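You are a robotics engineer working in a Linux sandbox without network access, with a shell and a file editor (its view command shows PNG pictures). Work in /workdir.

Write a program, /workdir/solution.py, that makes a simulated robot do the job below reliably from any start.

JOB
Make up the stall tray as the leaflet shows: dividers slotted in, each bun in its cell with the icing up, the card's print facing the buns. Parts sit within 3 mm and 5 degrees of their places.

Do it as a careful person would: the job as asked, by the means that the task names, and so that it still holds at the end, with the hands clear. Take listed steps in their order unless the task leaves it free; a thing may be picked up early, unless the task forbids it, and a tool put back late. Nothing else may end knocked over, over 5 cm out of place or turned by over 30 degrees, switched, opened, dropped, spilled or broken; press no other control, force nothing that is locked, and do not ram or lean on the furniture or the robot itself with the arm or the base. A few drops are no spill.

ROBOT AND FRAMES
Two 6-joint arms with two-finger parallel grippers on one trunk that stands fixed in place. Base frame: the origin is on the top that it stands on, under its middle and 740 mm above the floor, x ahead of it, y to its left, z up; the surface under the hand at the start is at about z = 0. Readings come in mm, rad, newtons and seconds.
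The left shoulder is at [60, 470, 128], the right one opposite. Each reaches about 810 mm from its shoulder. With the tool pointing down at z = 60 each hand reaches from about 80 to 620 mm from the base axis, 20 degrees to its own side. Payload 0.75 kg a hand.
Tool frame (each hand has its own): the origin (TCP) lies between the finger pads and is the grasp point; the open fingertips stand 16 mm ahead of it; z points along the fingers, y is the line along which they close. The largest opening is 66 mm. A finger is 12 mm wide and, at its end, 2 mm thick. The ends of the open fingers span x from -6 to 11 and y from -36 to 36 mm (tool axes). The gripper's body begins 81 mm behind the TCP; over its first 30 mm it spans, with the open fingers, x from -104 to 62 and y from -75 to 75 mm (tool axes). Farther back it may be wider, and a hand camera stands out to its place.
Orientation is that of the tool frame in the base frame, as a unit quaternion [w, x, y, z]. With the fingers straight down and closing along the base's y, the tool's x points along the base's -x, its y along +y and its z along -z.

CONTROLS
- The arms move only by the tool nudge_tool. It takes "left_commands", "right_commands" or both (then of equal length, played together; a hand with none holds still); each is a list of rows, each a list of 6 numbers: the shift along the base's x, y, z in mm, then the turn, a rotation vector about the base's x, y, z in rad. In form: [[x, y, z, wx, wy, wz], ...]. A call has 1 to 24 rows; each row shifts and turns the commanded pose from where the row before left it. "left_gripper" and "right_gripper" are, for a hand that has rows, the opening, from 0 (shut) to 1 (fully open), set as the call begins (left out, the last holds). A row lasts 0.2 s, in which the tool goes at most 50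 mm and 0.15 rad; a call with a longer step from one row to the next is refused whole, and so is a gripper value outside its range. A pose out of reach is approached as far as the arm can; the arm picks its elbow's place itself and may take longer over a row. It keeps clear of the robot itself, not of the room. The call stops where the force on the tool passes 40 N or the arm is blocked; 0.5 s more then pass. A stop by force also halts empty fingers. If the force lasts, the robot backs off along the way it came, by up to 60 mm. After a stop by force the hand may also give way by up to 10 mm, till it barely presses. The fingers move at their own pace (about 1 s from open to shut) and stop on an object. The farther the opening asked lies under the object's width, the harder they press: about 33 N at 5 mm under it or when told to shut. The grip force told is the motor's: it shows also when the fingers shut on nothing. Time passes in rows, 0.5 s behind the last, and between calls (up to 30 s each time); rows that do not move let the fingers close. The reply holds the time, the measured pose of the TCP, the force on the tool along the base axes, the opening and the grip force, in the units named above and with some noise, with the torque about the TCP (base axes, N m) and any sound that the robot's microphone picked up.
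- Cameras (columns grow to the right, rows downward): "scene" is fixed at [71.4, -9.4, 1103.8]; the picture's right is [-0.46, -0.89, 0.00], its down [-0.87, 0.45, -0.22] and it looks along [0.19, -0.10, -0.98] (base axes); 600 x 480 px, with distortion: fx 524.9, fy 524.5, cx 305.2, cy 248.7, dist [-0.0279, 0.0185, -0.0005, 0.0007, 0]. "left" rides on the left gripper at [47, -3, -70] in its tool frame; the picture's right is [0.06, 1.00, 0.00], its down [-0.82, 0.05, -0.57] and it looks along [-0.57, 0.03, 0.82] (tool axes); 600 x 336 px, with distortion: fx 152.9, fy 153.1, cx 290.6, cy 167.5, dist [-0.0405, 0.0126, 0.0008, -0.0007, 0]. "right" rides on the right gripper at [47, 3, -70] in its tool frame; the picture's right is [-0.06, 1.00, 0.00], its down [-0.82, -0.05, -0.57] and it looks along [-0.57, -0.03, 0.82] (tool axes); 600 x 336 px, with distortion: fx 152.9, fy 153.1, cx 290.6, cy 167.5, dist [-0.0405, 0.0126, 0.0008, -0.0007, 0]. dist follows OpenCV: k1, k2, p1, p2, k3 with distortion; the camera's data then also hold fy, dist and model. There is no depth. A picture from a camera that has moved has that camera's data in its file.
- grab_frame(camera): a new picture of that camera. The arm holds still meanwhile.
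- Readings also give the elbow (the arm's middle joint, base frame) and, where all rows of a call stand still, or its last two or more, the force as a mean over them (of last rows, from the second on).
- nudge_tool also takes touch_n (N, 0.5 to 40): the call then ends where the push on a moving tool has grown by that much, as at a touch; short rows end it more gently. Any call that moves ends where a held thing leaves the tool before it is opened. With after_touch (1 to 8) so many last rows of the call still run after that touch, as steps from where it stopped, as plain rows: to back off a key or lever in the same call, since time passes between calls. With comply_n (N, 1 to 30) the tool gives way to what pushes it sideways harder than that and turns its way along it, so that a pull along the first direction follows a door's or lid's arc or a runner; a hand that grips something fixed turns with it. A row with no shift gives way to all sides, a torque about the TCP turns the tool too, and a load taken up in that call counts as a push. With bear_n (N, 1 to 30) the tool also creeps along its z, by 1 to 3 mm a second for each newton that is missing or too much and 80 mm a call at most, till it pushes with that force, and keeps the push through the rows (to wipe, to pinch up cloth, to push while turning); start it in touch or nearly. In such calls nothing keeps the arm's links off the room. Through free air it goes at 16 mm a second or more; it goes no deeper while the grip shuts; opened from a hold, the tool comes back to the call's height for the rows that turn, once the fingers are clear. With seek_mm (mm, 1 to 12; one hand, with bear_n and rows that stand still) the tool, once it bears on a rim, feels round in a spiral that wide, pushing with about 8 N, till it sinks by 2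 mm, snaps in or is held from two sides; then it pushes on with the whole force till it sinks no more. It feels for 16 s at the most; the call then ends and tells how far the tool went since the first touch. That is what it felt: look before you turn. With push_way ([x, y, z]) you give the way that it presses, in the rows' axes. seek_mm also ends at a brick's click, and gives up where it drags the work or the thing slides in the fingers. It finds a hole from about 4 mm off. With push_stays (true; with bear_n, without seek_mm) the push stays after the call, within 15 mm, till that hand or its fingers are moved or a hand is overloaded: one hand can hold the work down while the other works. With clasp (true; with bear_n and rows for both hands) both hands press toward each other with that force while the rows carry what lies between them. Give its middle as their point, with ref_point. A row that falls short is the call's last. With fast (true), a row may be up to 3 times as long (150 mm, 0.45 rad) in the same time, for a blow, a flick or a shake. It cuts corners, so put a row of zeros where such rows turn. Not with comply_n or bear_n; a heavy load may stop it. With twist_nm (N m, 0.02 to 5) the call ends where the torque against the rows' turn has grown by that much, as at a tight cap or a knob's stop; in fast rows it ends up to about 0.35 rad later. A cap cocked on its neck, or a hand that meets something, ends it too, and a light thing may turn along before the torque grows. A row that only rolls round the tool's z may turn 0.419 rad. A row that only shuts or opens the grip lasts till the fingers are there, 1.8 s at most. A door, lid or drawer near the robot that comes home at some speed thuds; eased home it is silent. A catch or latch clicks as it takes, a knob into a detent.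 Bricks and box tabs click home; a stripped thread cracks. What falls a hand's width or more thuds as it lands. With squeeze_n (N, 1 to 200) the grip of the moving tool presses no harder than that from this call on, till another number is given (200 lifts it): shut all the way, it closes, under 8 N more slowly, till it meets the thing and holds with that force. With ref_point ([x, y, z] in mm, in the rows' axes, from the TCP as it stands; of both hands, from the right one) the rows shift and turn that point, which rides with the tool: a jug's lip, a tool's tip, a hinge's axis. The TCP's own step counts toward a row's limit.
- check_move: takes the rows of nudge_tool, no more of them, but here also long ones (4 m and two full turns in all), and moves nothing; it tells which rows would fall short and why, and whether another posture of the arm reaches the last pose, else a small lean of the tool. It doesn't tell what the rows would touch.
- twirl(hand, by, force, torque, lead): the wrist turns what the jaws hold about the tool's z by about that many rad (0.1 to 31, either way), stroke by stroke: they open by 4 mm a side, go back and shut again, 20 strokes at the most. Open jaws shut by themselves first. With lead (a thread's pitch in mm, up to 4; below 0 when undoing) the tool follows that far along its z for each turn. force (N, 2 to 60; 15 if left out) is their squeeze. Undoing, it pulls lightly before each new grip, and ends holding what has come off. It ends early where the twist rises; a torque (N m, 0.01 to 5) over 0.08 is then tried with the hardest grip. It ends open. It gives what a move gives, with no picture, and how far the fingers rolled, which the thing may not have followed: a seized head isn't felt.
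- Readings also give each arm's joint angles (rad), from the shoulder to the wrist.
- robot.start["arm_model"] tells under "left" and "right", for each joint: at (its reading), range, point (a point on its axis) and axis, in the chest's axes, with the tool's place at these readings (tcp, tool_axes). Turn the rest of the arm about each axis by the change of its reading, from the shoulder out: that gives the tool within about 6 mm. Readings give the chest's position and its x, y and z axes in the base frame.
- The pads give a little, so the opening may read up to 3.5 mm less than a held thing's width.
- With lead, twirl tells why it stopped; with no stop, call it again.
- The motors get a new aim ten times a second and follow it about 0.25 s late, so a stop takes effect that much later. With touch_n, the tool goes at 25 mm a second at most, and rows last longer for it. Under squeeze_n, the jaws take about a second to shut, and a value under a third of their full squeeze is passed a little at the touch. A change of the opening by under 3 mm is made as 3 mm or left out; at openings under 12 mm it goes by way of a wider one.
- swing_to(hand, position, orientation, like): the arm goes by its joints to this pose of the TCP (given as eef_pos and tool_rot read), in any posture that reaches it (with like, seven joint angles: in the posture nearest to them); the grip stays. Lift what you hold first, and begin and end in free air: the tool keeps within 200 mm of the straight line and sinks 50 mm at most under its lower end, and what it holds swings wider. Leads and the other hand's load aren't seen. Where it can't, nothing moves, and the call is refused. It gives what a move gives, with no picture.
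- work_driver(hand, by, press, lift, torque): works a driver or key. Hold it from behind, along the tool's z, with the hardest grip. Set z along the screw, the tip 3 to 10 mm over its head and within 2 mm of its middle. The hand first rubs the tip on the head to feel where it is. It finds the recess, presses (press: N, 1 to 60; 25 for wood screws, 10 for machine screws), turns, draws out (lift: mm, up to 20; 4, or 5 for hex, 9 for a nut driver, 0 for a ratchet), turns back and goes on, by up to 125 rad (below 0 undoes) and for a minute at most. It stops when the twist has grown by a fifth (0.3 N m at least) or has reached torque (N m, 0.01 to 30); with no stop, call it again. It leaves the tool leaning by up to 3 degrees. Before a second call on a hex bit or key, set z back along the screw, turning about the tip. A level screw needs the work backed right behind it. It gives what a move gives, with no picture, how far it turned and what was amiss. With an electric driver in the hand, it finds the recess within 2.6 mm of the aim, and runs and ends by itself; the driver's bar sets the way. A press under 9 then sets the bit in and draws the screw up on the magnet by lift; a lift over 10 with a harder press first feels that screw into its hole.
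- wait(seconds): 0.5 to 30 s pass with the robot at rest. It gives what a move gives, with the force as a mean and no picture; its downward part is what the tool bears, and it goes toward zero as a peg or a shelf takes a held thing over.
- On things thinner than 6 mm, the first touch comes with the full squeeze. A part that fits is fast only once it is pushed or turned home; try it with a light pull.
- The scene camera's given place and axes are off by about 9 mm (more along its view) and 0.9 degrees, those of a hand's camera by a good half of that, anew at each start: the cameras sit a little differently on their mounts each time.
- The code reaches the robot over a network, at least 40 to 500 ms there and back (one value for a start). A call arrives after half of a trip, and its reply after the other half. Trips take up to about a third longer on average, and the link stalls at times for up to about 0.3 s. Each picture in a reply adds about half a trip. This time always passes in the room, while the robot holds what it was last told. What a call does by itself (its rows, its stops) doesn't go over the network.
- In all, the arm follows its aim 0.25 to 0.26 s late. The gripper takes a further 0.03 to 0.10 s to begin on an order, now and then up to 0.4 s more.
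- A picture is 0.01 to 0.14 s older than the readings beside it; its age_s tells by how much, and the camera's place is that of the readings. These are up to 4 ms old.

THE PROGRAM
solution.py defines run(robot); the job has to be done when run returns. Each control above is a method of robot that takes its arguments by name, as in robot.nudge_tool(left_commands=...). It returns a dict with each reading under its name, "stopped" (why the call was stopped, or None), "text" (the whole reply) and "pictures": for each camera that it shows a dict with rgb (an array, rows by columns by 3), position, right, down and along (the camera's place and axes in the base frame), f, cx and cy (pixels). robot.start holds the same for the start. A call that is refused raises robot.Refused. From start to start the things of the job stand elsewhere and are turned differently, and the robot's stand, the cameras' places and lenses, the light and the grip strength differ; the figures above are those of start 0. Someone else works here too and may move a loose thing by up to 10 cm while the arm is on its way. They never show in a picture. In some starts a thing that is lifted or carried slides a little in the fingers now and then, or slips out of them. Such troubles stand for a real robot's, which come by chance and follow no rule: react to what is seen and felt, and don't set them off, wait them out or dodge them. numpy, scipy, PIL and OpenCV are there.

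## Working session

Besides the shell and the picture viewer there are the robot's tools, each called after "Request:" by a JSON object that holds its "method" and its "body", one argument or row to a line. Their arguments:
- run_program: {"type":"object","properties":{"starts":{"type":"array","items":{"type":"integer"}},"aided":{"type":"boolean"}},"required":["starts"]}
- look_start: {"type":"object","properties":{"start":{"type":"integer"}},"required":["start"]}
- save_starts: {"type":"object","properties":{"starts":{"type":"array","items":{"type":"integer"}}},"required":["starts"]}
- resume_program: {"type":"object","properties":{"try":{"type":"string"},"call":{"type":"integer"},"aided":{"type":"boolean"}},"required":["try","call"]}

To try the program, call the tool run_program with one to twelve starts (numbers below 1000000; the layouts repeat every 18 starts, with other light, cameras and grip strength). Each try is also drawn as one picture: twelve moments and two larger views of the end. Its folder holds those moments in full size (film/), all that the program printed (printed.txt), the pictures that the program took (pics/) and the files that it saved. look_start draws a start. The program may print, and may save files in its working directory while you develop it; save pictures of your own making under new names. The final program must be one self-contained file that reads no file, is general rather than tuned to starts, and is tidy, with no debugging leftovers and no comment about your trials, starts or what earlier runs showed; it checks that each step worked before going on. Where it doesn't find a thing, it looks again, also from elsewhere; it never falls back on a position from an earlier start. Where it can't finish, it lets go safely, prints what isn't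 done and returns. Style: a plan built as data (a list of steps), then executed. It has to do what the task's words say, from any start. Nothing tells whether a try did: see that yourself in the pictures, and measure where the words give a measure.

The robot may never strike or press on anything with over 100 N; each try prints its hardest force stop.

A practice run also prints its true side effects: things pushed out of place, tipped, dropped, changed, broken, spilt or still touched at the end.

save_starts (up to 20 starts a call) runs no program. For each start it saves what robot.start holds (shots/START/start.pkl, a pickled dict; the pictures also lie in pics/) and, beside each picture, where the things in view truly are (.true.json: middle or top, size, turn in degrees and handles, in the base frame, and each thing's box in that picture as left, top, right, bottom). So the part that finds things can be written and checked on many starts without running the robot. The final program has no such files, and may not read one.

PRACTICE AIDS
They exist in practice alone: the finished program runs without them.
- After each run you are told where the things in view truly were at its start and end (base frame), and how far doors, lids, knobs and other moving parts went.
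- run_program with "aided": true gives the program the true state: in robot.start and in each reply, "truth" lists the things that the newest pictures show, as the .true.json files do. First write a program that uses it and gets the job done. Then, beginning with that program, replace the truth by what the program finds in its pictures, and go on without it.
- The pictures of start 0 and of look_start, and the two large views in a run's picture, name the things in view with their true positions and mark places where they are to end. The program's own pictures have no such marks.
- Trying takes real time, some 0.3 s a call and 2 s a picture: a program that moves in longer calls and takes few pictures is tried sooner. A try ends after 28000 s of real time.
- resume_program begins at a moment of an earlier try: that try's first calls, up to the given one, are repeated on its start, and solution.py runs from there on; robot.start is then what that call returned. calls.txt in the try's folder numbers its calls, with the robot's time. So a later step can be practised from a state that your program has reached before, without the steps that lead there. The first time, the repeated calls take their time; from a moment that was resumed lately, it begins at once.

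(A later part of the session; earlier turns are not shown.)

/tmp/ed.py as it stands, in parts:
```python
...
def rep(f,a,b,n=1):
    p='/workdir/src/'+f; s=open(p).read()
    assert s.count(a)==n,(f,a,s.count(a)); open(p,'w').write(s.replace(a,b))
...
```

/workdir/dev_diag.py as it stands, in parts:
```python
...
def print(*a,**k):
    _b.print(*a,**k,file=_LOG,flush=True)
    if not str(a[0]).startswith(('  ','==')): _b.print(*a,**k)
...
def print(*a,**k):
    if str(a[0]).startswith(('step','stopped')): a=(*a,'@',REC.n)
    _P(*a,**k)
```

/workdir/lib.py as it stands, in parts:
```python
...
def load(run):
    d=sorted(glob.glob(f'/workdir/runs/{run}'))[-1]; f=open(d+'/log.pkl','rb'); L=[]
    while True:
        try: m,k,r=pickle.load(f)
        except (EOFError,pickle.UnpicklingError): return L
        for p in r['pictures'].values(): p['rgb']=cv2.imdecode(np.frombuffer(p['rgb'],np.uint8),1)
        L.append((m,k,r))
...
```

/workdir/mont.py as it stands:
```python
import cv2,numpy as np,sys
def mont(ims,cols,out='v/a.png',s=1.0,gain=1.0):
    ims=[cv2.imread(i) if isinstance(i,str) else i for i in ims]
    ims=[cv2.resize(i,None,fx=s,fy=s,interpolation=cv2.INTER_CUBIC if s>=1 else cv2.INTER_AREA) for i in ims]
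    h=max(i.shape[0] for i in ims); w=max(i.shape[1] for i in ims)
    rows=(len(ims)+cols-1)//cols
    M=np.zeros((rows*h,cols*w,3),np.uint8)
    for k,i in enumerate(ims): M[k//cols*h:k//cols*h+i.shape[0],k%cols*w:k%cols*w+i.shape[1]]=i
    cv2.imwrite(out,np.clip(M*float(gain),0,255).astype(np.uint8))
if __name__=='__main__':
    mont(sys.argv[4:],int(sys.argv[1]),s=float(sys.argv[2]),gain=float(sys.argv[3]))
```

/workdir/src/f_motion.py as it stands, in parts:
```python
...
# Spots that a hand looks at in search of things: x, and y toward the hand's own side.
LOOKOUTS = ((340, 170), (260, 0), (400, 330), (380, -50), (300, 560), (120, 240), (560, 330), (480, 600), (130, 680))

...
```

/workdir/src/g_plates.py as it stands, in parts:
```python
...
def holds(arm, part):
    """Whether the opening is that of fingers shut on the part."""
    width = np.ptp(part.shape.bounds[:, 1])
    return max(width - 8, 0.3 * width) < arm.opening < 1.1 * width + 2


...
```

```bash
cd /workdir && cat src/h_buns.py src/i_job.py dev_diag.py devlog.py lib.py ed.py
```

```text
# ---------------------------------------------------------------- buns

BUN_SQUEEZE, BUN_OPENING = 4.0, 64.0
BUN_HOLD = np.array([3.0, 0.0, 7.0])
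BUN_GRIPS = [(2 * abs(lean), tool_pose((0, 0, 0), 0, lean) @ pose(-BUN_HOLD))
             for lean in np.array([0, 10, 20, 30, 40, -10, -20]) * DEG]
HOVER = 58.0


class BunHandler(PlateHandler):
    """Takes the buns from the table to their cells."""

    def best_turn(self, arm, G, spot, part):
        """The least strain of a grip on a bun whose middle is at the spot, and the bun's turn that goes with it."""
        turns = [flat(*spot, yaw_of(self.frame("tray")) + turn) for turn in np.arange(0, 360, 15) * DEG]
        return min(((self.strain(arm, T @ G, BUN_OPENING - 2, [part], HOVER), T) for T in turns),
                   key=lambda option: option[0])

    def best_carry(self, arm, part, start, goal):
        """The cost, the hand, the grip and the bun's poses at both ends, to carry it between two spots."""
        best = (np.inf, arm, None, None, None)
        for cost, G in BUN_GRIPS if start is not None else [(0, inv(part.at))]:
            if cost + 1 < best[0]:
                setting, there = self.best_turn(arm, G, goal, part)
                taking, here = self.best_turn(arm, G, start, part) if start is not None and setting < np.inf else (0, None)
                best = min(best, (cost + taking + setting, arm, G, here, there), key=lambda option: option[0])
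        return best

    def free_spots(self, but):
        """Spots on the bare table with room round them, those first that both arms reach best."""
        spots = np.array(list(itertools.product(range(110, 480, 15), range(-400, 401, 15), [Dome.HALF_HEIGHT])))
        room = np.minimum(self.clearance(spots, [*but, *self.arms], floor=False), self.leeway(spots))
        far = np.max([np.linalg.norm(spots - arm.shoulder, axis=1) for arm in self.arms.values()], axis=0)
        order, chosen = np.argsort(far - 3 * np.minimum(room, 70)), []
        for spot in spots[order[room[order] > 42]]:
            if all(np.linalg.norm(spot - other) > 50 for other in chosen):
                chosen.append(spot)
        return chosen[:8]

    def grip_spot(self, part):
        """Where the fingers go round a bun: at its middle, or at the middle of the cell that it lies in."""
        middle = self.where(part)[:3, 3]
        cells = apply(self.frame("tray"), [cell(column, row)[:3, 3] for column in range(4) for row in (BACK, FRONT)])
        return next((spot for spot in cells if part.on == "tray" and np.linalg.norm(spot - middle) < 9), middle)

    def plan_bun(self, part, goal):
        """The next carry: to the cell, or else to a spot from which the other hand gets it there. Tells which."""
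        start = None if part.on in self.arms else self.grip_spot(part)
        arms = [self.arms[part.on]] if part.on in self.arms else self.arms.values()
        options = [(*self.best_carry(arm, part, start, goal), True) for arm in arms]
        for spot in self.free_spots([part]):
            if min(option[0] for option in options) < 7:
                break
            for arm in arms:
                cost, *carry = self.best_carry(arm, part, start, spot)
                if cost < np.inf:
                    options.append((cost + 2 + self.best_carry(self.other(arm), part, spot, goal)[0], *carry, False))
        cost, *plan = min(options, key=lambda option: option[0])
        if cost == np.inf:
            raise Trouble(f"no grip takes the {part.name} to its cell")
        return plan

    def spot_bun(self, view, part, near, doubt):
        """The pose of a bun that is close to the pose near, or None where the picture does not show it there.

        Buns differ in size, so the outline tells the distance only roughly."""
        eye, doubt = self.belief.eye(view), spread(*doubt)
        shape = part.shape.squeezed(self.arms[part.on].opening) if part.on in self.arms else part.shape
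        others = self.others(view, [part]) if part.on == "table" else None
        fit = best_fit(view, shape, inv(eye) @ near, spread(2, 2, 1, 0.001, 0.001, 0.001), others, good=0.55)
        if fit.score < 0.4 or fit.count < 25 or not shape.iced(view, fit.T):
            return None
        miss, ray = untwist(inv(near) @ eye @ fit.T)[:3], inv(fit.T)[:3, 3]
        return near @ pose(doubt @ np.linalg.solve(doubt + 0.1 * np.eye(3) + np.outer(ray, ray) * 0.02 ** 2, miss))

    def track_bun(self, view, part):
        T = self.spot_bun(view, part, self.where(part), (1.5, 0.5, 1)) if holds(self.arms[part.on], part) else None
        if T is None:
            raise Trouble(f"the {part.name} is not seen in the fingers")
        part.at = inv(self.frame(part.on)) @ T

    def find_bun(self, view, part, turn):
        """Brings the place of a bun on the table or in the tray up to date, and gives its pose with that turn."""
        carrier = self.see_tray(view) if part.on == "tray" else np.eye(4)
        near = pose(apply(carrier, part.at[:3, 3]), turn)
        T = self.spot_bun(view, part, near, (4, 4, 0.3 if part.on == "tray" else 1))
        if T is None:
            part.on = "lost"
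            raise Trouble(f"the {part.name} is not where it was")
        part.at = inv(carrier) @ T
        return T

    def take_bun(self, arm, part, G, aim):
        self.park(self.other(arm))
        self.travel(arm, raised(aim @ G, HOVER), FULL_OPENING if part.on == "table" else BUN_OPENING)
        for height in (32, 0):
            view, before = self.look(arm.side), aim
            if height:
                self.find_buns(view)
            T = self.find_bun(view, part, aim[:3, :3])
            aim = moved(T, self.grip_spot(part) - self.where(part)[:3, 3])
            room = self.room(arm, [self.belief.joints(arm, aim @ G)], BUN_OPENING - 4, (), [part])[0]
            if np.linalg.norm(gap(aim, before)[:2]) > 25 or room < -3:
                raise Trouble(f"the {part.name} or its neighbour has been moved")
            self.glide(arm, raised(aim @ G, height), STEADY if height else GENTLE)
        arm.set_opening(0, squeeze_n=BUN_SQUEEZE)
        if not holds(arm, part):
            arm.set_opening(BUN_OPENING)
            raise Trouble(f"the fingers did not shut on the {part.name}")
        at = inv(self.frame(arm.side)) @ T
        part.on, part.at = arm.side, moved(at, -EY * at[1, 3])
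        self.rise(arm, 45)
        self.track_bun(self.look(arm.side), part)

    def release_bun(self, arm, part, carrier, at):
        arm.set_opening(BUN_OPENING)
        part.on, part.at = carrier, at
        self.rise(arm, 38, GENTLE)

    def set_down(self, arm, part, T):
        self.travel(arm, raised(T, 45) @ inv(part.at))
        self.track_bun(self.look(arm.side), part)
        self.glide(arm, T @ inv(part.at), GENTLE)
        self.release_bun(arm, part, "table", T)

    def set_in_cell(self, arm, part, place):
        """Lowers the bun into the middle of its cell by sight and lets go."""
        self.travel(arm, raised(self.frame("tray") @ place, HOVER) @ inv(part.at))
        for height, slack in ((12, (3, 4)), (1.5, (0.8, 1.5)), (1.5, (0.8, 1.5))):
            view = self.look(arm.side)
            self.track_bun(view, part)
            self.settle(arm, raised(self.see_tray(view) @ place, height) @ inv(part.at), part.at[:3, 3], slack)
        self.release_bun(arm, part, "tray", place)
        self.find_bun(self.look(arm.side), part, self.where(part)[:3, :3])

    def fill(self, part, place):
        """The whole step for a bun. It is set in anew while it is off the middle of its cell."""
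        for slack in (1.8, 1.8, 1.8, 2.1, 2.4, 2.7):
            arm, G, here, there, direct = self.plan_bun(part, (self.frame("tray") @ place)[:3, 3])
            turn = rot(EZ * (yaw_of(there) - yaw_of(self.frame("tray"))))
            if here is not None:
                self.take_bun(arm, part, G, here)
            if direct:
                self.set_in_cell(arm, part, pose(place[:3, 3], turn))
            else:
                self.set_down(arm, part, there)
            if direct and np.linalg.norm(gap(part.at, place)[:2]) < slack:
                return
        raise Trouble(f"the {part.name} does not get to the middle of its cell")


# ---------------------------------------------------------------- the job

# The leaflet's steps in their order: what to do, with which part, and that part's place in the tray's frame.
PLAN = [
    ("slot_in", "long divider", flat(0, 0, FLOOR)),
    ("slot_in", "short divider", flat(-PITCH, 0, FLOOR, np.pi / 2)),
    ("slot_in", "short divider", flat(0, 0, FLOOR, np.pi / 2)),
    ("slot_in", "short divider", flat(PITCH, 0, FLOOR, np.pi / 2)),
    ("slot_in", "card", flat(0, 83.5, FLOOR)),
    ("fill", "strawberry bun", cell(0, BACK)),
    ("fill", "vanilla bun", cell(1, BACK)),
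    ("fill", "pandan bun", cell(2, BACK)),
    ("fill", "chocolate bun", cell(3, BACK)),
    ("fill", "pandan bun", cell(0, FRONT)),
    ("fill", "chocolate bun", cell(1, FRONT)),
    ("fill", "strawberry bun", cell(2, FRONT)),
    ("fill", "vanilla bun", cell(3, FRONT)),
]
ATTEMPTS = 8


class Worker(BunHandler):
    """Works through the plan, and takes stock and tries again where a step did not work."""

    def __init__(self, robot):
        super().__init__(robot)
        self.chosen, self.done = {}, set()

    def choose(self, number):
        """The part for a step: the one it has begun with, else the nearest of its kind that is not spoken for."""
        _, name, place = PLAN[number]
        if number not in self.chosen or self.chosen[number].on in ("table", "lost"):
            taken = [part for other, part in self.chosen.items() if other != number]
            goal = self.frame("tray") @ place
            self.chosen[number] = min((part for part in self.parts if part.name == name and part not in taken),
                                      key=lambda part: np.inf if part.on == "lost" else np.linalg.norm(gap(self.where(part), goal)[:2]))
        if self.chosen[number].on == "lost":
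            raise Trouble(f"the {name} is not found")
        return self.chosen[number]

    def get_clear(self):
        """Raises the hands out of the work, and notes what they no longer hold."""
        for arm in self.arms.values():
            for part in self.on(arm.side):
                if not holds(arm, part):
                    part.on = "lost"
            lowest = self.flesh(arm, arm.q, arm.opening, self.load(arm))[0][:, 2].min()
            if lowest < 50:
                self.rise(arm, 58 - lowest, GENTLE)

    def take_stock(self, wanted):
        """Looks the table over, from more and more places till the tray and a wanted part are seen."""
        def note(view):
            seen.update(self.find_fixtures(view))
            self.find_buns(view)
            self.chart(view)
            return "tray" in seen and any(part.name == wanted and part.on != "lost" and part not in placed
                                          for part in self.parts)

        seen, placed = set(), [self.chosen[number] for number in self.done]
        self.get_clear()
        for arm in self.arms.values():
            self.park(arm)
        if note(self.look("scene")):
            return
        for arm in (arm for arm in list(self.arms.values())[::-1] if not self.on(arm.side)):
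            for x, y in LOOKOUTS:
                if note(self.overlook(arm, x, np.sign(arm.shoulder[1]) * y)):
                    return
            self.park(arm)

    def carry_out(self, number):
        action, name, place = PLAN[number]
        for attempt in range(ATTEMPTS):
            try:
                if attempt:
                    self.take_stock(name)
                getattr(self, action)(self.choose(number), place)
                return self.done.add(number)
            except (Trouble, self.robot.Refused) as trouble:
                print(f"step {number + 1}: {trouble}")
        raise Trouble(f"step {number + 1} did not work")

    def finish(self):
        self.get_clear()
        for arm in self.arms.values():
            self.park(arm)


def run(robot):
    worker = Worker(robot)
    try:
        worker.get_bearings()
        for number in range(len(PLAN)):
            worker.carry_out(number)
    except (Trouble, robot.Refused) as trouble:
        print("stopped:", trouble)
    try:
        worker.finish()
    except (Trouble, robot.Refused) as trouble:
        print("stopped:", trouble)
    left = [f"{name} (step {number + 1})" for number, (_, name, _) in enumerate(PLAN) if number not in worker.done]
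    print("not done: " + ", ".join(left) if left else "the tray is made up")


# ======== dev diagnostics (truth is only printed, never used)
def _things():
    t=getattr(REC,'truth',None)
    if isinstance(t,dict): t=t.get('things',t)
    return t or []
def _true_tray():
    for t in _things():
        if 'tray' in t['name']: return flat(*t['centre'][:2],0,t['yaw']*DEG)@flat(0,-8)
def _true_rel(name,near):
    Tt=_true_tray()
    c=[(apply(inv(Tt),t['centre']),t) for t in _things() if name in t['name'] and 'stand' not in t['name']] if Tt is not None else []
    return min(c,key=lambda c:np.linalg.norm(c[0]-near)) if c else (None,None)
def _mid(part): return part.shape.bounds.mean(0)
def _wrap(cls,name,after):
    f=getattr(cls,name)
    def g(self,*a,**k):
        r=f(self,*a,**k); after(self,r,*a,**k); return r
    setattr(cls,name,g)
def _seen(self,tray,view):
    for part in self.on(view.camera):
        T=inv(tray)@self.where(part); p=apply(T,_mid(part)); q,t=_true_rel(part.name,p)
        print('     %d seen %s'%(REC.n,p),'tilt %.1f'%np.degrees(np.arccos(T[2,2])),'' if q is None else 'true-seen %s tilt %s'%((q-p).round(1),t.get('tilt')),getattr(part,'_d',np.zeros(0)).round(1))
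_wrap(PlateHandler,'see_tray',_seen)
_sw=PlateHandler.sway
def _sway(s,arm,part,goal,stage,size):
    a=s.stance(part,goal); _sw(s,arm,part,goal,stage,size); print('    ',REC.n,'stage',STAGES.index(stage),a.round(1),'->',s.stance(part,goal).round(1))
PlateHandler.sway=_sway
_wrap(PlateHandler,'track',lambda s,r,view,part,doubt:setattr(part,'_d',untwist(inv(part._at0)@part.at)[[0,2,4]]*[1,1,57]))
_wrap(PlateHandler,'pinch',lambda s,r,arm,part,T:setattr(part,'_at0',part.at))
_wrap(Mover,'settle',lambda s,r,arm,T,p,slack:print('    ',REC.n,'settle',(apply(s.frame(arm.side),p)-apply(T,p)).round(1)) if slack[0]<1 else 0)
import sys as _sys, pickle as _pk
_SNAP=open('snaps.pkl','wb')
def _snap(s,v,camera):
    _pk.dump((REC.n,dict(x=s.belief.x,P=s.belief.P,found=s.found,leaflets=s.leaflets,arms={k:(a.q,a.opening,a.mount) for k,a in s.arms.items()},
        parts=[(p.name,p.on,p.at,p.gripped_at) for p in s.parts],cam=camera,caller=_sys._getframe(2).f_code.co_name,truth=_things())),_SNAP); _SNAP.flush()
_wrap(Bench,'look',_snap)
def _spot(s,T,view,part,near,doubt):
    if T is None: print('    ',REC.n,'spot',part.name,None); return
    d=untwist(inv(near)@T)*[1,1,1,57,57,57]
    if part.on in s.arms: return
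    print('    ',REC.n,'spot',part.name,part.on,d if isinstance(part.shape,Solid) else gap(T,near)[:3])
_wrap(PlateHandler,'spot_plate',_spot); _wrap(BunHandler,'spot_bun',_spot)
def _chk(s,r,arm,part,place):
    q,t=_true_rel(part.name,place[:3,3]); print('    ',REC.n,'check',gap(part.at,place)[:3],'true',None if q is None else q-place[:3,3])
_wrap(BunHandler,'set_in_cell',_chk)
_wrap(BunHandler,'take_bun',lambda s,r,arm,part,G,T:print('    ',REC.n,'took',arm.side,'open',arm.opening,'at',part.at[:3,3],'F',REC.last[arm.side+'_gripper_force']))
_wrap(PlateHandler,'take_plate',lambda s,r,arm,part,G:print('    ',REC.n,'took',arm.side,'open',arm.opening,'slip',untwist(G@part.at)*[1,1,1,57,57,57]))
_wrap(Worker,'choose',lambda s,r,n:print('== step',n+1,r.name,r.on,'t',REC.t,'call',REC.n))
_wrap(Mover,'get_bearings',lambda s,r:print('lost after survey',[p.name for p in s.on('lost')],'leaflets',len(s.leaflets),'card yaw',round(yaw_of(s.parts[1].at),1)))
def _judge(s,r):
    REC.grab_frame(camera='scene'); o=[]; ok=True
    for _,name,place in PLAN:
        m=apply(place,(LONG if 'long' in name else SHORT if 'short' in name else CARD).bounds.mean(0)) if 'bun' not in name else place[:3,3]
        q,t=_true_rel(name,m)
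        if q is None: o.append(name[:2]+'?'); continue
        e=np.linalg.norm(q-m); ok&=e<3 and t.get('tilt',0)<5; o.append('%s%.1f'%(name[:2],e)+('/%s'%t['tilt'] if t.get('tilt') else ''))
    print('JUDGE',ok,*o)
_wrap(Worker,'finish',_judge)
import builtins as _b
_LOG=open('diag.txt','w')
def print(*a,**k):
    _b.print(*a,**k,file=_LOG,flush=True)
    if not str(a[0]).startswith(('  ','==')): _b.print(*a,**k)
_P=print
def print(*a,**k):
    if str(a[0]).startswith(('step','stopped')): a=(*a,'@',REC.n)
    _P(*a,**k)


# ======== dev logging
import pickle as _pickle, time as _time, traceback as _tb
np.set_printoptions(precision=2, suppress=True, linewidth=190)
class _Rec:
    def __init__(s, robot):
        s.r = robot; s.start = robot.start; s.Refused = robot.Refused; s.log = []; s.n = 0; s.t = 0; s.last = robot.start
        s.f = open('log.pkl', 'wb'); s.put('start', {}, robot.start)
    def put(s, m, k, r):
        r = dict(r); r['pictures'] = {c: dict(p, rgb=cv2.imencode('.png', p['rgb'])[1].tobytes()) for c, p in r.get('pictures', {}).items()}
        _pickle.dump((m, k, r), s.f); s.f.flush()
    def __getattr__(s, m):
        def call(**k):
            r = getattr(s.r, m)(**k); s.n += 1; s.t = r.get('time', s.t); s.put(m, k, r)
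            if 'time' in r: s.last = r
            if 'truth' in r: s.truth = r['truth']
            if r.get('stopped') or 'sound' in r.get('text', '') or 'heard' in r.get('text', ''):
                print('  !! call', s.n, r.get('stopped'), [l for l in r['text'].split('\n') if not l.startswith(('left_', 'right_', 'chest', 'time'))])
            return r
        return call
_run = run
REC = None
def run(robot):
    global REC
    REC = _Rec(robot); t = _time.time()
    try: _run(REC)
    finally: print('calls', REC.n, 'robot time', REC.t, 'real', round(_time.time() - t), 'cpu', round(_time.process_time()))
import os; os.environ["OMP_NUM_THREADS"]=os.environ["OPENBLAS_NUM_THREADS"]="1"
import glob,pickle,json,time,sys
for f in sorted(glob.glob('/workdir/src/*.py')): exec(compile(open(f).read(),f,'exec'))
from mont import mont
np.set_printoptions(precision=2,suppress=True,linewidth=190)
def start(i): return pickle.load(open(f'/workdir/shots/{i}/start.pkl','rb'))
def truth(i): return json.load(open(f'/workdir/shots/{i}/pics/000_scene.true.json'))['things']
class Dummy:
    def __init__(s,st): s.start=st
def draw(view,fits,s=2,gain=1.3,mask=True):
    im=np.clip(view.image[...,::-1]*gain,0,255)
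    if mask: im[view.free==0]=im[view.free==0]*.7+[50,0,0]
    im=cv2.resize(im.astype(np.uint8),None,fx=s,fy=s,interpolation=cv2.INTER_CUBIC)
    for f in fits:
        if len(f.points)==0: continue
        uv=(view.project(apply(f.T,f.points))+.5)*s-.5
        for p,w in zip(uv,f.found): cv2.circle(im,(int(p[0]*8),int(p[1]*8)),6,(0,int(255*w),int(255*(1-w))),-1,cv2.LINE_AA,3)
    return im
def load(run):
    d=sorted(glob.glob(f'/workdir/runs/{run}'))[-1]; f=open(d+'/log.pkl','rb'); L=[]
    while True:
        try: m,k,r=pickle.load(f)
        except (EOFError,pickle.UnpicklingError): return L
        for p in r['pictures'].values(): p['rgb']=cv2.imdecode(np.frombuffer(p['rgb'],np.uint8),1)
        L.append((m,k,r))
class Replay:
    def __init__(s,L): s.L=L; s.start=L[0][2]; s.i=0; s.Refused=type('Refused',(Exception,),{})
    def __getattr__(s,m):
        def call(**k):
            s.i+=1
            if s.i>=len(s.L): raise SystemExit('log ended')
            if s.L[s.i][0]!=m: raise SystemExit(f'diverged at {s.i}: {m} vs {s.L[s.i][0]}')
            return s.L[s.i][2]
        return call
def views(L,b):
    """steps through a log, keeping the bench's arms up"""
    for n,(m,k,r) in enumerate(L):
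        if 'time' in r:
            for a in b.arms.values(): a.read(r)
        if m=='grab_frame':
            b.robot=type('R',(),{'grab_frame':staticmethod(lambda camera:r)}); yield n,b.look(k['camera'])
def restore(L,S,n,cls=None):
    """a worker in the state it had at picture n, and that picture"""
    b=(cls or Worker)(Dummy(L[0][2])); s=S[n]; b.belief.x,b.belief.P,b.found,b.leaflets=s['x'].copy(),s['P'].copy(),set(s['found']),list(s['leaflets'])
    for k,a in b.arms.items(): a.q,a.opening,a.mount=s['arms'][k]
    for p,(_,on,at,doubt) in zip(b.parts,s['parts']): p.on,p.at,p.gripped_at=on,at,doubt
    v=View(s['cam'],L[n][2]['pictures'][s['cam']]); b.mask(v); return b,v
def snaps(run):
    if os.path.exists(f'/workdir/runs/{run}/snap.pkl'): return pickle.load(open(f'/workdir/runs/{run}/snap.pkl','rb'))
    f=open(f'/workdir/runs/{run}/snaps.pkl','rb'); S={}
    while True:
        try: n,s=pickle.load(f); S[n]=s
        except (EOFError,pickle.UnpicklingError): return S
cv2.setNumThreads(1)
def bunset(f):
    C=pickle.load(open(f,'rb'))
    for c in C:
        v=View(c['cam'],dict(c['pic'],rgb=cv2.imdecode(c['pic']['rgb'],1))); v.free=np.unpackbits(c['free']).reshape(v.free.shape); c['v']=v
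        c['others']=[(globals()[s],T) for s,T in c['others']]
    return C
import sys
def rep(f,a,b,n=1):
    p='/workdir/src/'+f; s=open(p).read()
    assert s.count(a)==n,(f,a,s.count(a)); open(p,'w').write(s.replace(a,b))
def between(f,a,z,b):
    """replace from the start of a up to (not including) z"""
    p='/workdir/src/'+f; s=open(p).read(); assert s.count(a)==1,(f,a,s.count(a)); i=s.index(a); j=len(s) if z is None else s.index(z,i+1)
    open(p,'w').write(s[:i]+b+s[j:])
```

```bash
cd /workdir; ls runs; du -sh runs; df -h . | tail -1; cat t40.py plateset.py; cat t38.py
```

```text
002_start5
003_start9
004_start9
005_start9
006_start9
007_start4
007_start7
008_start0
008_start1
008_start10
008_start11
008_start2
008_start3
008_start4
008_start5
008_start6
008_start7
008_start8
008_start9
009_start0
009_start4
010_start0
010_start10
010_start4
010_start6
011_start0
011_start10
011_start4
011_start6
012_start1
012_start10
012_start2
012_start3
012_start5
012_start6
012_start7
012_start9
1.2G	runs
/dev/vda        252G  2.9G   79G   4% /
from lib import *
SH=[LONG,CARD,SHORT,SHORT,SHORT]
def sets(*fs):
    C=[q for f in fs for q in pickle.load(open(f,'rb'))]
    for q in C:
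        for p in q['pics']:
            p['v']=View(p['cam'],dict(p['pic'],rgb=cv2.imdecode(p['pic']['rgb'],1))); p['v'].free=np.unpackbits(p['free']).reshape(p['v'].free.shape); p['v'].image=p['v'].image
    return C
def ev(C,most=7,verbose=True):
    E=[]
    for i,q in enumerate(C):
        part=Part('p',SH[q['k']],q['pics'][0]['cam'],q['at0']); part.gripped_at=q['at0']; o=[]
        me=type('B',(),{'arms':{part.on:type('A',(),{'mount':q['mount'],'opening':np.ptp(part.shape.bounds[:,1])-1})}})()
        for p in q['pics'][:most]:
            PlateHandler.track(me,p['v'],part,JOLTED if p['jolt'] else CARRIED)
            tilt=np.degrees(np.arccos(min(part.at[:3,2]@p['up'],1))); dt=tilt-p['tilt'] if p['tilt'] is not None else 0
            e=np.zeros(3) if p['true'] is None else apply(inv(part.at),p['true'])-part.shape.bounds.mean(0)
            E.append((q['k']==1,e[0],e[2],dt))
            if max(abs(e[0]),abs(e[2]))>2.2 or abs(dt)>2.5: o.append('%d%s(%.0f,%.0f,%.0f/%s)'%(p['n'],'J'*p['jolt'],e[0],e[2],tilt,p['tilt']))
        if o and verbose: print(q['run'][1:].replace('_start',':'),'LCSSS'[q['k']],part.on[0],'lean %.0f'%np.degrees(np.arccos(-q['at0'][2,2])),*o)
    E=np.array(E)
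    for k in (0,1): print('card' if k else 'div',(E[:,0]==k).sum(),np.percentile(np.abs(E[E[:,0]==k,1:]),[75,95],0).ravel())
if __name__=='__main__':
    C=[q for q in (pickle.load(open(f,'rb')) for f in sys.argv[1:])]; del C
    for f in sys.argv[1:]: ev(sets(f))
"""plateset.py OUT RUN... : sequences of pictures of held plates with their true middle in the tool frame"""
from lib import *
out=[]
for run in sys.argv[2:]:
  L=load(run); S=snaps(run); seq={}
  for n in sorted(S):
    s=S[n]
    for key in list(seq):
        if s['parts'][key[0]][1]!=key[1] or s['caller']=='regrip': del seq[key]
    if s['cam']=='scene' or s['caller'] not in('take_plate','hand_over','lower','carry'): continue
    b,v=restore(L,S,n); parts=b.on(v.camera)
    if not parts: continue
    part=parts[0]; key=(b.parts.index(part),v.camera); arm=b.arms[v.camera]
    if key not in seq: seq[key]=dict(run=run,k=key[0],at0=part.gripped_at,mount=arm.mount,pics=[]); out.append(seq[key])
    true=None; tr=[t for t in s['truth'] if 'tray' in t['name']]; H=b.frame(v.camera); mid=apply(H@part.at,part.shape.bounds.mean(0))
    ts=[t for t in s['truth'] if part.name in t['name'] and 'stand' not in t['name']]
    t=min(ts,key=lambda t:np.linalg.norm(t['centre']-mid)) if ts else None
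    if tr and t and s['caller']=='lower':
        T=b.sight(v,'tray')
        if T is not None: true=apply(inv(b.frame(v.camera))@T@inv(flat(*tr[0]['centre'][:2],0,tr[0]['yaw']*DEG)@flat(0,-8.1)),t['centre'])
    pic=dict(L[n][2]['pictures'][v.camera]); pic['rgb']=cv2.imencode('.png',pic['rgb'])[1]
    prev=seq[key]['pics']
    seq[key]['pics'].append(dict(n=n,cam=v.camera,pic=pic,free=np.packbits(v.free),true=true,tilt=t and t['tilt'],up=b.frame(v.camera)[2,:3],caller=s['caller'],
        jolt=bool(prev) and prev[-1]['caller']=='lower' and (n-prev[-1]['n']>2 or prev[-1]['jolt']) or (not prev and s['caller']=='hand_over')))
pickle.dump(out,open(sys.argv[1],'wb')); print(len(out),sum(len(q['pics']) for q in out))
from lib import *
for run,ns in (('012_start5',(150,173,274,288,361,366,370)),('012_start7',(184,)),('012_start9',(265,))):
    L=load(run); S=snaps(run)
    for n in ns:
        b,v=restore(L,S,n); part=b.on(v.camera)[0]; sh=part.shape.squeezed(b.arms[v.camera].opening); g=inv(b.belief.eye(v))@b.where(part)
        f=best_fit(v,sh,g,spread(2,2,1,.001,.001,.001),None,good=.55); f2=best_fit(v,sh,g,spread(2,2,1,.001,.001,.001),b.others(v,[part]),good=.55)
        print(run,n,part.name,'%.2f'%f.score,f.count,sh.iced(v,f.T),untwist(inv(g)@f.T)[:3],'signed %.2f'%f2.score,untwist(inv(g)@f2.T)[:3])
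L=load('012_start2'); S=snaps('012_start2')
for n in (7,9,11,13):
    b,v=restore(L,S,n); v.free[:]=1; told=inv(MOUNTS['left']); carry=adjoint(inv(told)); doubt,fingers=carry@spread(3,3,6,*[.35*DEG]*3)@carry.T,Fingers(b.arms['left'].opening)
    F=sorted((Fit(v,fingers,told,doubt,(),WIDE,pose((x,0,z))@told) for x in (-6,-2,2,6) for z in (-12,-6,0,6,12)),key=lambda f:-f.score)
    print(n,[(round(f.score,2),(f.T[:3,3]-told[:3,3]).round(1).tolist()) for f in F[:20:4]])
    if n==7: mont([draw(v,[F[0]],2,1.6,False)],1)
L=load('012_start9'); r=L[330][2]; print(r['right_eef_pos'],r['right_elbow'],r['right_wrist_force'],r['right_joint angles'],L[327][2]['right_eef_pos'])
```

View /workdir/start0/pics/000_scene.png

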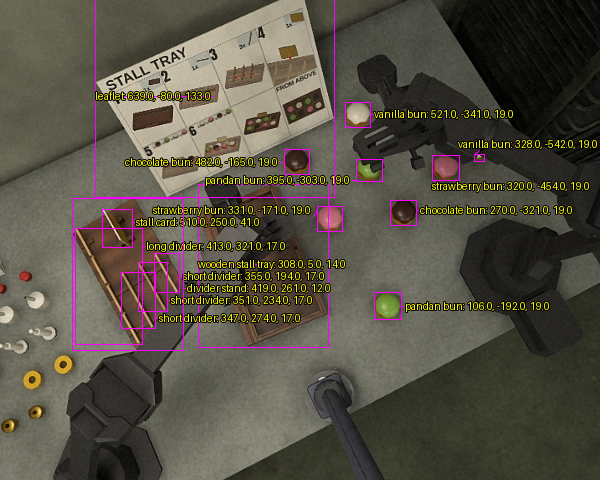

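```bash
cd /workdir && cp -r src src_012 && python3 - <<'E'
from ed import *
rep('g_plates.py','return max(width - 8, 0.3 * width) < arm.opening < 1.1 * width + 2','return 0.3 * width < arm.opening < 1.1 * width + 2')
rep('f_motion.py','(380, -50), (300, 560), (120, 240), (560, 330), (480, 600), (130, 680))','(380, -50), (300, 520), (120, 240), (560, 330), (480, 520))')
E
cat show.py; grep -n "seen\|step\|took" runs/012_start1/diag.txt | head -40; grep -n "seen\|step\|took" runs/012_start3/diag.txt | head -50
```

```text
"""show.py run:n,n [u0 u1 v0 v1 scale cols]: pictures with the kit drawn as believed just before"""
from lib import *
ims=[]; A=[a for a in sys.argv[1:] if ':' in a]; o=[int(a) for a in sys.argv[1:] if ':' not in a] or [0,600,0,336,1,2]
for a in A:
    run,ns=a.split(':'); L=load(run); S=snaps(run)
    for n in map(int,ns.split(',')):
        b,v=restore(L,S,n); s=o[4]; im=draw(v,[],s,1.4,False); back=inv(b.belief.eye(v))
        B=[(sh,back@T) for sh,T in b.bodies()]
        for k,(sh,T) in enumerate(B):
            if T[2,3]<0 or (isinstance(sh,Dome) and T[2,3]<40): continue
            P=sh.outline(v,T,B[:k]+B[k+1:])[0]
            for p in (v.project(apply(T,P))+.5)*s-.5: cv2.circle(im,(int(p[0]*8),int(p[1]*8)),4 if s<3 else 7,(255,255,0),-1,cv2.LINE_AA,3)
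        im=im[s*o[2]:s*o[3],s*o[0]:s*o[1]].copy(); cv2.putText(im,str(n),(3,15),0,.5,(0,255,255)); ims.append(im)
mont(ims,o[5])
2:== step 1 long divider stand t 27.6 call 11
5:     19 took left open 4.3 slip [-0.18  0.3  -0.89  0.2  -0.33 -0.14]
6:     21 seen [-0.08 -0.9  63.42] tilt 0.6 true-seen [0.2 0.9 1.6] tilt 1 [ 0.6 -0.8 -1.1]
7:     23 seen [ 2.49  0.34 52.54] tilt 3.6 true-seen [-0.4  0.7  0.5] tilt 4 [ 0.3  0.7 -0.4]
10:     29 seen [ 2.88 -0.71 39.56] tilt 3.0 true-seen [-0.7  0.7 -0.6] tilt 3 [ 0.1  1.5 -0.4]
12:     32 seen [-0.55  0.22 32.7 ] tilt 1.3 true-seen [-0.3  0.8 -1.7] tilt 1 [-0.2  2.2  0.3]
14:     35 seen [-0.46  0.03 31.67] tilt 0.7 true-seen [-0.4 -0.  -1.7] tilt 0 [-0.2  2.4  0.3]
16:     37 seen [-0.51 -0.39 17.19] tilt 0.7 true-seen [ 0.7  0.4 -0.2] tilt 0 [0.2 1.4 0.3]
18:== step 2 short divider stand t 89.9 call 41
21:     49 took left open 4.3 slip [ 1.01 -0.16 -0.36 -0.36  0.33 -0.1 ]
22:step 2: the tray is not where it was @ 51
23:== step 2 short divider left t 118.9 call 53
24:step 2: no grip takes the short divider to its place @ 53
25:== step 2 short divider left t 118.9 call 54
26:step 2: no grip takes the short divider to its place @ 54
27:== step 2 short divider left t 118.9 call 55
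28:step 2: no grip takes the short divider to its place @ 55
29:== step 2 short divider left t 118.9 call 56
30:step 2: no grip takes the short divider to its place @ 56
31:== step 2 short divider left t 118.9 call 57
32:step 2: no grip takes the short divider to its place @ 57
33:== step 2 short divider left t 118.9 call 58
34:step 2: no grip takes the short divider to its place @ 58
35:== step 2 short divider left t 118.9 call 59
36:step 2: no grip takes the short divider to its place @ 59
37:stopped: step 2 did not work @ 59
39:not done: short divider (step 2), short divider (step 3), short divider (step 4), card (step 5), strawberry bun (step 6), vanilla bun (step 7), pandan bun (step 8), chocolate bun (step 9), pandan bun (step 10), chocolate bun (step 11), strawberry bun (step 12), vanilla bun (step 13)
2:== step 1 long divider stand t 29.5 call 11
5:     19 took left open 4.1 slip [-1.63 -0.52 -0.16 -1.05 -0.25  0.1 ]
6:     21 seen [ 1.32  1.16 58.7 ] tilt 2.4 true-seen [0.4 0.7 1.3] tilt 1 [ 1.1 -0.7 -1.5]
7:     23 seen [ 2.75  0.75 49.08] tilt 3.7 true-seen [-0.1  0.1 -1.1] tilt 4 [-0.   0.9 -0.3]
10:     27 seen [ 2.83  1.13 40.07] tilt 1.7 true-seen [-0.2 -0.3  0.9] tilt 3 [ 0.2 -0.7 -1.7]
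13:     32 seen [ 3.06  0.58 38.78] tilt 0.9 true-seen [-0.4  0.3  2.2] tilt 4 [ 1.  -2.5 -3.7]
16:     35 seen [ 1.92 -0.   41.01] tilt 4.9 true-seen [-1.2 -0.  -0. ] tilt 5 [ 0.  -0.8 -1.3]
18:     38 seen [ 0.67  0.29 33.94] tilt 0.1 true-seen [-0.9 -0.3  0.1] tilt 1 [ 0.1 -0.2 -1.9]
20:     40 seen [ 0.79 -0.   17.  ] tilt 0.3 true-seen [-0.1 -0.  -0. ] tilt 0 [ 1.2 -1.1 -2.1]
22:== step 2 short divider stand t 103.2 call 44
25:     52 took left open 4.1 slip [-0.71 -0.31  0.32 -0.65 -0.07  0.01]
26:     54 seen [-72.31   0.72  63.43] tilt 0.4 true-seen [ 0.  -0.2 -0.4] tilt 1 [-0.2 -0.1  0.1]
27:     56 seen [-72.41   1.67  48.39] tilt 5.4 true-seen [ 0.1 -1.1  0.6] tilt 6 [-0.2 -0.5  0.2]
30:     58 seen [-72.37   1.12  39.63] tilt 5.6 true-seen [-0.9 -0.6  0.4] tilt 6 [-0.2 -0.4  0.4]
32:     61 seen [-72.37   0.2   30.51] tilt 1.4 true-seen [ 0.  -0.7  0.5] tilt 1 [ 0.1 -0.8 -0. ]
34:     63 seen [-71.75   3.91  14.05] tilt 2.0 true-seen [-0.6 -3.4  2.9] tilt 0 [ 3.5 -3.4 -1.9]
36:== step 3 short divider stand t 154.1 call 67
39:     75 took left open 4.1 slip [ 0.59  0.5   0.35 -0.57 -0.1   0.61]
40:step 3: the tray is not where it was @ 77
41:== step 3 short divider left t 183.3 call 79
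42:step 3: no grip takes the short divider to its place @ 79
43:== step 3 short divider left t 183.3 call 80
44:step 3: no grip takes the short divider to its place @ 80
45:== step 3 short divider left t 183.3 call 81
46:step 3: no grip takes the short divider to its place @ 81
47:== step 3 short divider left t 183.3 call 82
48:step 3: no grip takes the short divider to its place @ 82
49:== step 3 short divider left t 183.3 call 83
50:step 3: no grip takes the short divider to its place @ 83
51:== step 3 short divider left t 183.3 call 84
52:step 3: no grip takes the short divider to its place @ 84
53:== step 3 short divider left t 183.3 call 85
54:step 3: no grip takes the short divider to its place @ 85
55:stopped: step 3 did not work @ 85
57:not done: short divider (step 3), short divider (step 4), card (step 5), strawberry bun (step 6), vanilla bun (step 7), pandan bun (step 8), chocolate bun (step 9), pandan bun (step 10), chocolate bun (step 11), strawberry bun (step 12), vanilla bun (step 13)
```

```bash
cd /workdir && python3 show.py 012_start1:49,51 012_start3:75,77 150 450 0 336 2 2; python3 - <<'E'
from lib import *
for run,ns in (('012_start1',(49,50,51,53)),('012_start3',(75,76,77,79))):
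    L=load(run)
    for n in ns:
        m,k,r=L[n]
        print(run,n,m,{a:(np.shape(b) if 'comm' in a else b) for a,b in k.items()},r.get('left_eef_pos'),r.get('left_opening'),[l for l in r['text'].split('\n') if not l.startswith(('left_','right_','chest'))][:4])
        t=r.get('truth'); t=t.get('things',t) if isinstance(t,dict) else t
        for x in t or []:
            if 'short' in x['name']: print('    ',x)
E
```

```text
012_start1 49 grab_frame {'camera': 'left'} None None ['taken']
     {'name': 'short divider', 'centre': [225.0, 286.0, 17.0], 'size': [148.0, 5.0, 22.0], 'yaw': -10.0, 'tilt': 0, 'foot_top_z': [6.0, 28.0]}
     {'name': 'short divider', 'centre': [218.0, 247.0, 17.0], 'size': [148.0, 5.0, 22.0], 'yaw': -10.0, 'tilt': 0, 'foot_top_z': [6.0, 28.0]}
     {'name': 'short divider', 'centre': [210.0, 208.0, 59.0], 'size': [148.0, 5.0, 22.0], 'yaw': -10.0, 'tilt': 0, 'foot_top_z': [48.0, 70.0]}
012_start1 50 nudge_tool {'left_commands': (17, 6)} [428.2, 66.6, 79.8] 4.3 ['time: 109.7', "left joints allow a turn about the tool's z of: [2.269, -3.84]"]
     {'name': 'short divider', 'centre': [225.0, 286.0, 17.0], 'size': [148.0, 5.0, 22.0], 'yaw': -10.0, 'tilt': 0, 'foot_top_z': [6.0, 28.0]}
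     {'name': 'short divider', 'centre': [218.0, 247.0, 17.0], 'size': [148.0, 5.0, 22.0], 'yaw': -10.0, 'tilt': 0, 'foot_top_z': [6.0, 28.0]}
     {'name': 'short divider', 'centre': [429.0, 43.0, 51.0], 'size': [148.0, 5.0, 22.0], 'yaw': -91.0, 'tilt': 21, 'foot_top_z': [14.0, 88.0]}
012_start1 51 grab_frame {'camera': 'left'} None None ['taken']
     {'name': 'short divider', 'centre': [225.0, 286.0, 17.0], 'size': [148.0, 5.0, 22.0], 'yaw': -10.0, 'tilt': 0, 'foot_top_z': [6.0, 28.0]}
     {'name': 'short divider', 'centre': [218.0, 247.0, 17.0], 'size': [148.0, 5.0, 22.0], 'yaw': -10.0, 'tilt': 0, 'foot_top_z': [6.0, 28.0]}
     {'name': 'short divider', 'centre': [429.0, 43.0, 51.0], 'size': [148.0, 5.0, 22.0], 'yaw': -91.0, 'tilt': 21, 'foot_top_z': [14.0, 88.0]}
012_start1 53 grab_frame {'camera': 'scene'} None None ['taken']
     {'name': 'short divider', 'centre': [225.0, 286.0, 17.0], 'size': [148.0, 5.0, 22.0], 'yaw': -10.0, 'tilt': 0, 'foot_top_z': [6.0, 28.0]}
     {'name': 'short divider', 'centre': [218.0, 247.0, 17.0], 'size': [148.0, 5.0, 22.0], 'yaw': -10.0, 'tilt': 0, 'foot_top_z': [6.0, 28.0]}
     {'name': 'short divider', 'centre': [342.0, 470.0, 117.0], 'size': [148.0, 5.0, 22.0], 'yaw': 0.0, 'tilt': 31, 'foot_top_z': [70.0, 165.0]}
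012_start3 75 grab_frame {'camera': 'left'} None None ['taken']
     {'name': 'short divider', 'centre': [356.0, 386.0, 17.0], 'size': [148.0, 5.0, 22.0], 'yaw': -7.0, 'tilt': 0, 'foot_top_z': [6.0, 28.0]}
     {'name': 'short divider', 'centre': [351.0, 346.0, 60.0], 'size': [148.0, 5.0, 22.0], 'yaw': -8.0, 'tilt': 0, 'foot_top_z': [48.0, 71.0]}
     {'name': 'short divider', 'centre': [417.0, 129.0, 17.0], 'size': [148.0, 5.0, 22.0], 'yaw': 3.0, 'tilt': 0, 'foot_top_z': [6.0, 28.0]}
012_start3 76 nudge_tool {'left_commands': (14, 6)} [390.2, 56.9, 81.7] 3.9 ['time: 173.5', "left joints allow a turn about the tool's z of: [4.014, -1.92]"]
     {'name': 'short divider', 'centre': [356.0, 386.0, 17.0], 'size': [148.0, 5.0, 22.0], 'yaw': -7.0, 'tilt': 0, 'foot_top_z': [6.0, 28.0]}
     {'name': 'short divider', 'centre': [415.0, 58.0, 47.0], 'size': [148.0, 5.0, 22.0], 'yaw': 3.0, 'tilt': 30, 'foot_top_z': [0.0, 93.0]}
     {'name': 'short divider', 'centre': [414.0, -23.0, 17.0], 'size': [148.0, 5.0, 22.0], 'yaw': -5.0, 'tilt': 0, 'foot_top_z': [6.0, 28.0]}
012_start3 77 grab_frame {'camera': 'left'} None None ['taken']
     {'name': 'short divider', 'centre': [356.0, 386.0, 17.0], 'size': [148.0, 5.0, 22.0], 'yaw': -7.0, 'tilt': 0, 'foot_top_z': [6.0, 28.0]}
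     {'name': 'short divider', 'centre': [415.0, 58.0, 47.0], 'size': [148.0, 5.0, 22.0], 'yaw': 3.0, 'tilt': 30, 'foot_top_z': [0.0, 93.0]}
     {'name': 'short divider', 'centre': [414.0, -23.0, 17.0], 'size': [148.0, 5.0, 22.0], 'yaw': -4.0, 'tilt': 0, 'foot_top_z': [6.0, 28.0]}
012_start3 79 grab_frame {'camera': 'scene'} None None ['taken']
     {'name': 'short divider', 'centre': [323.0, 457.0, 17.0], 'size': [148.0, 5.0, 22.0], 'yaw': 8.0, 'tilt': 10, 'foot_top_z': [6.0, 28.0]}
     {'name': 'short divider', 'centre': [339.0, 461.0, 69.0], 'size': [148.0, 5.0, 22.0], 'yaw': -1.0, 'tilt': 43, 'foot_top_z': [11.0, 127.0]}
     {'name': 'short divider', 'centre': [414.0, -24.0, 17.0], 'size': [148.0, 5.0, 22.0], 'yaw': -4.0, 'tilt': 0, 'foot_top_z': [6.0, 28.0]}
```

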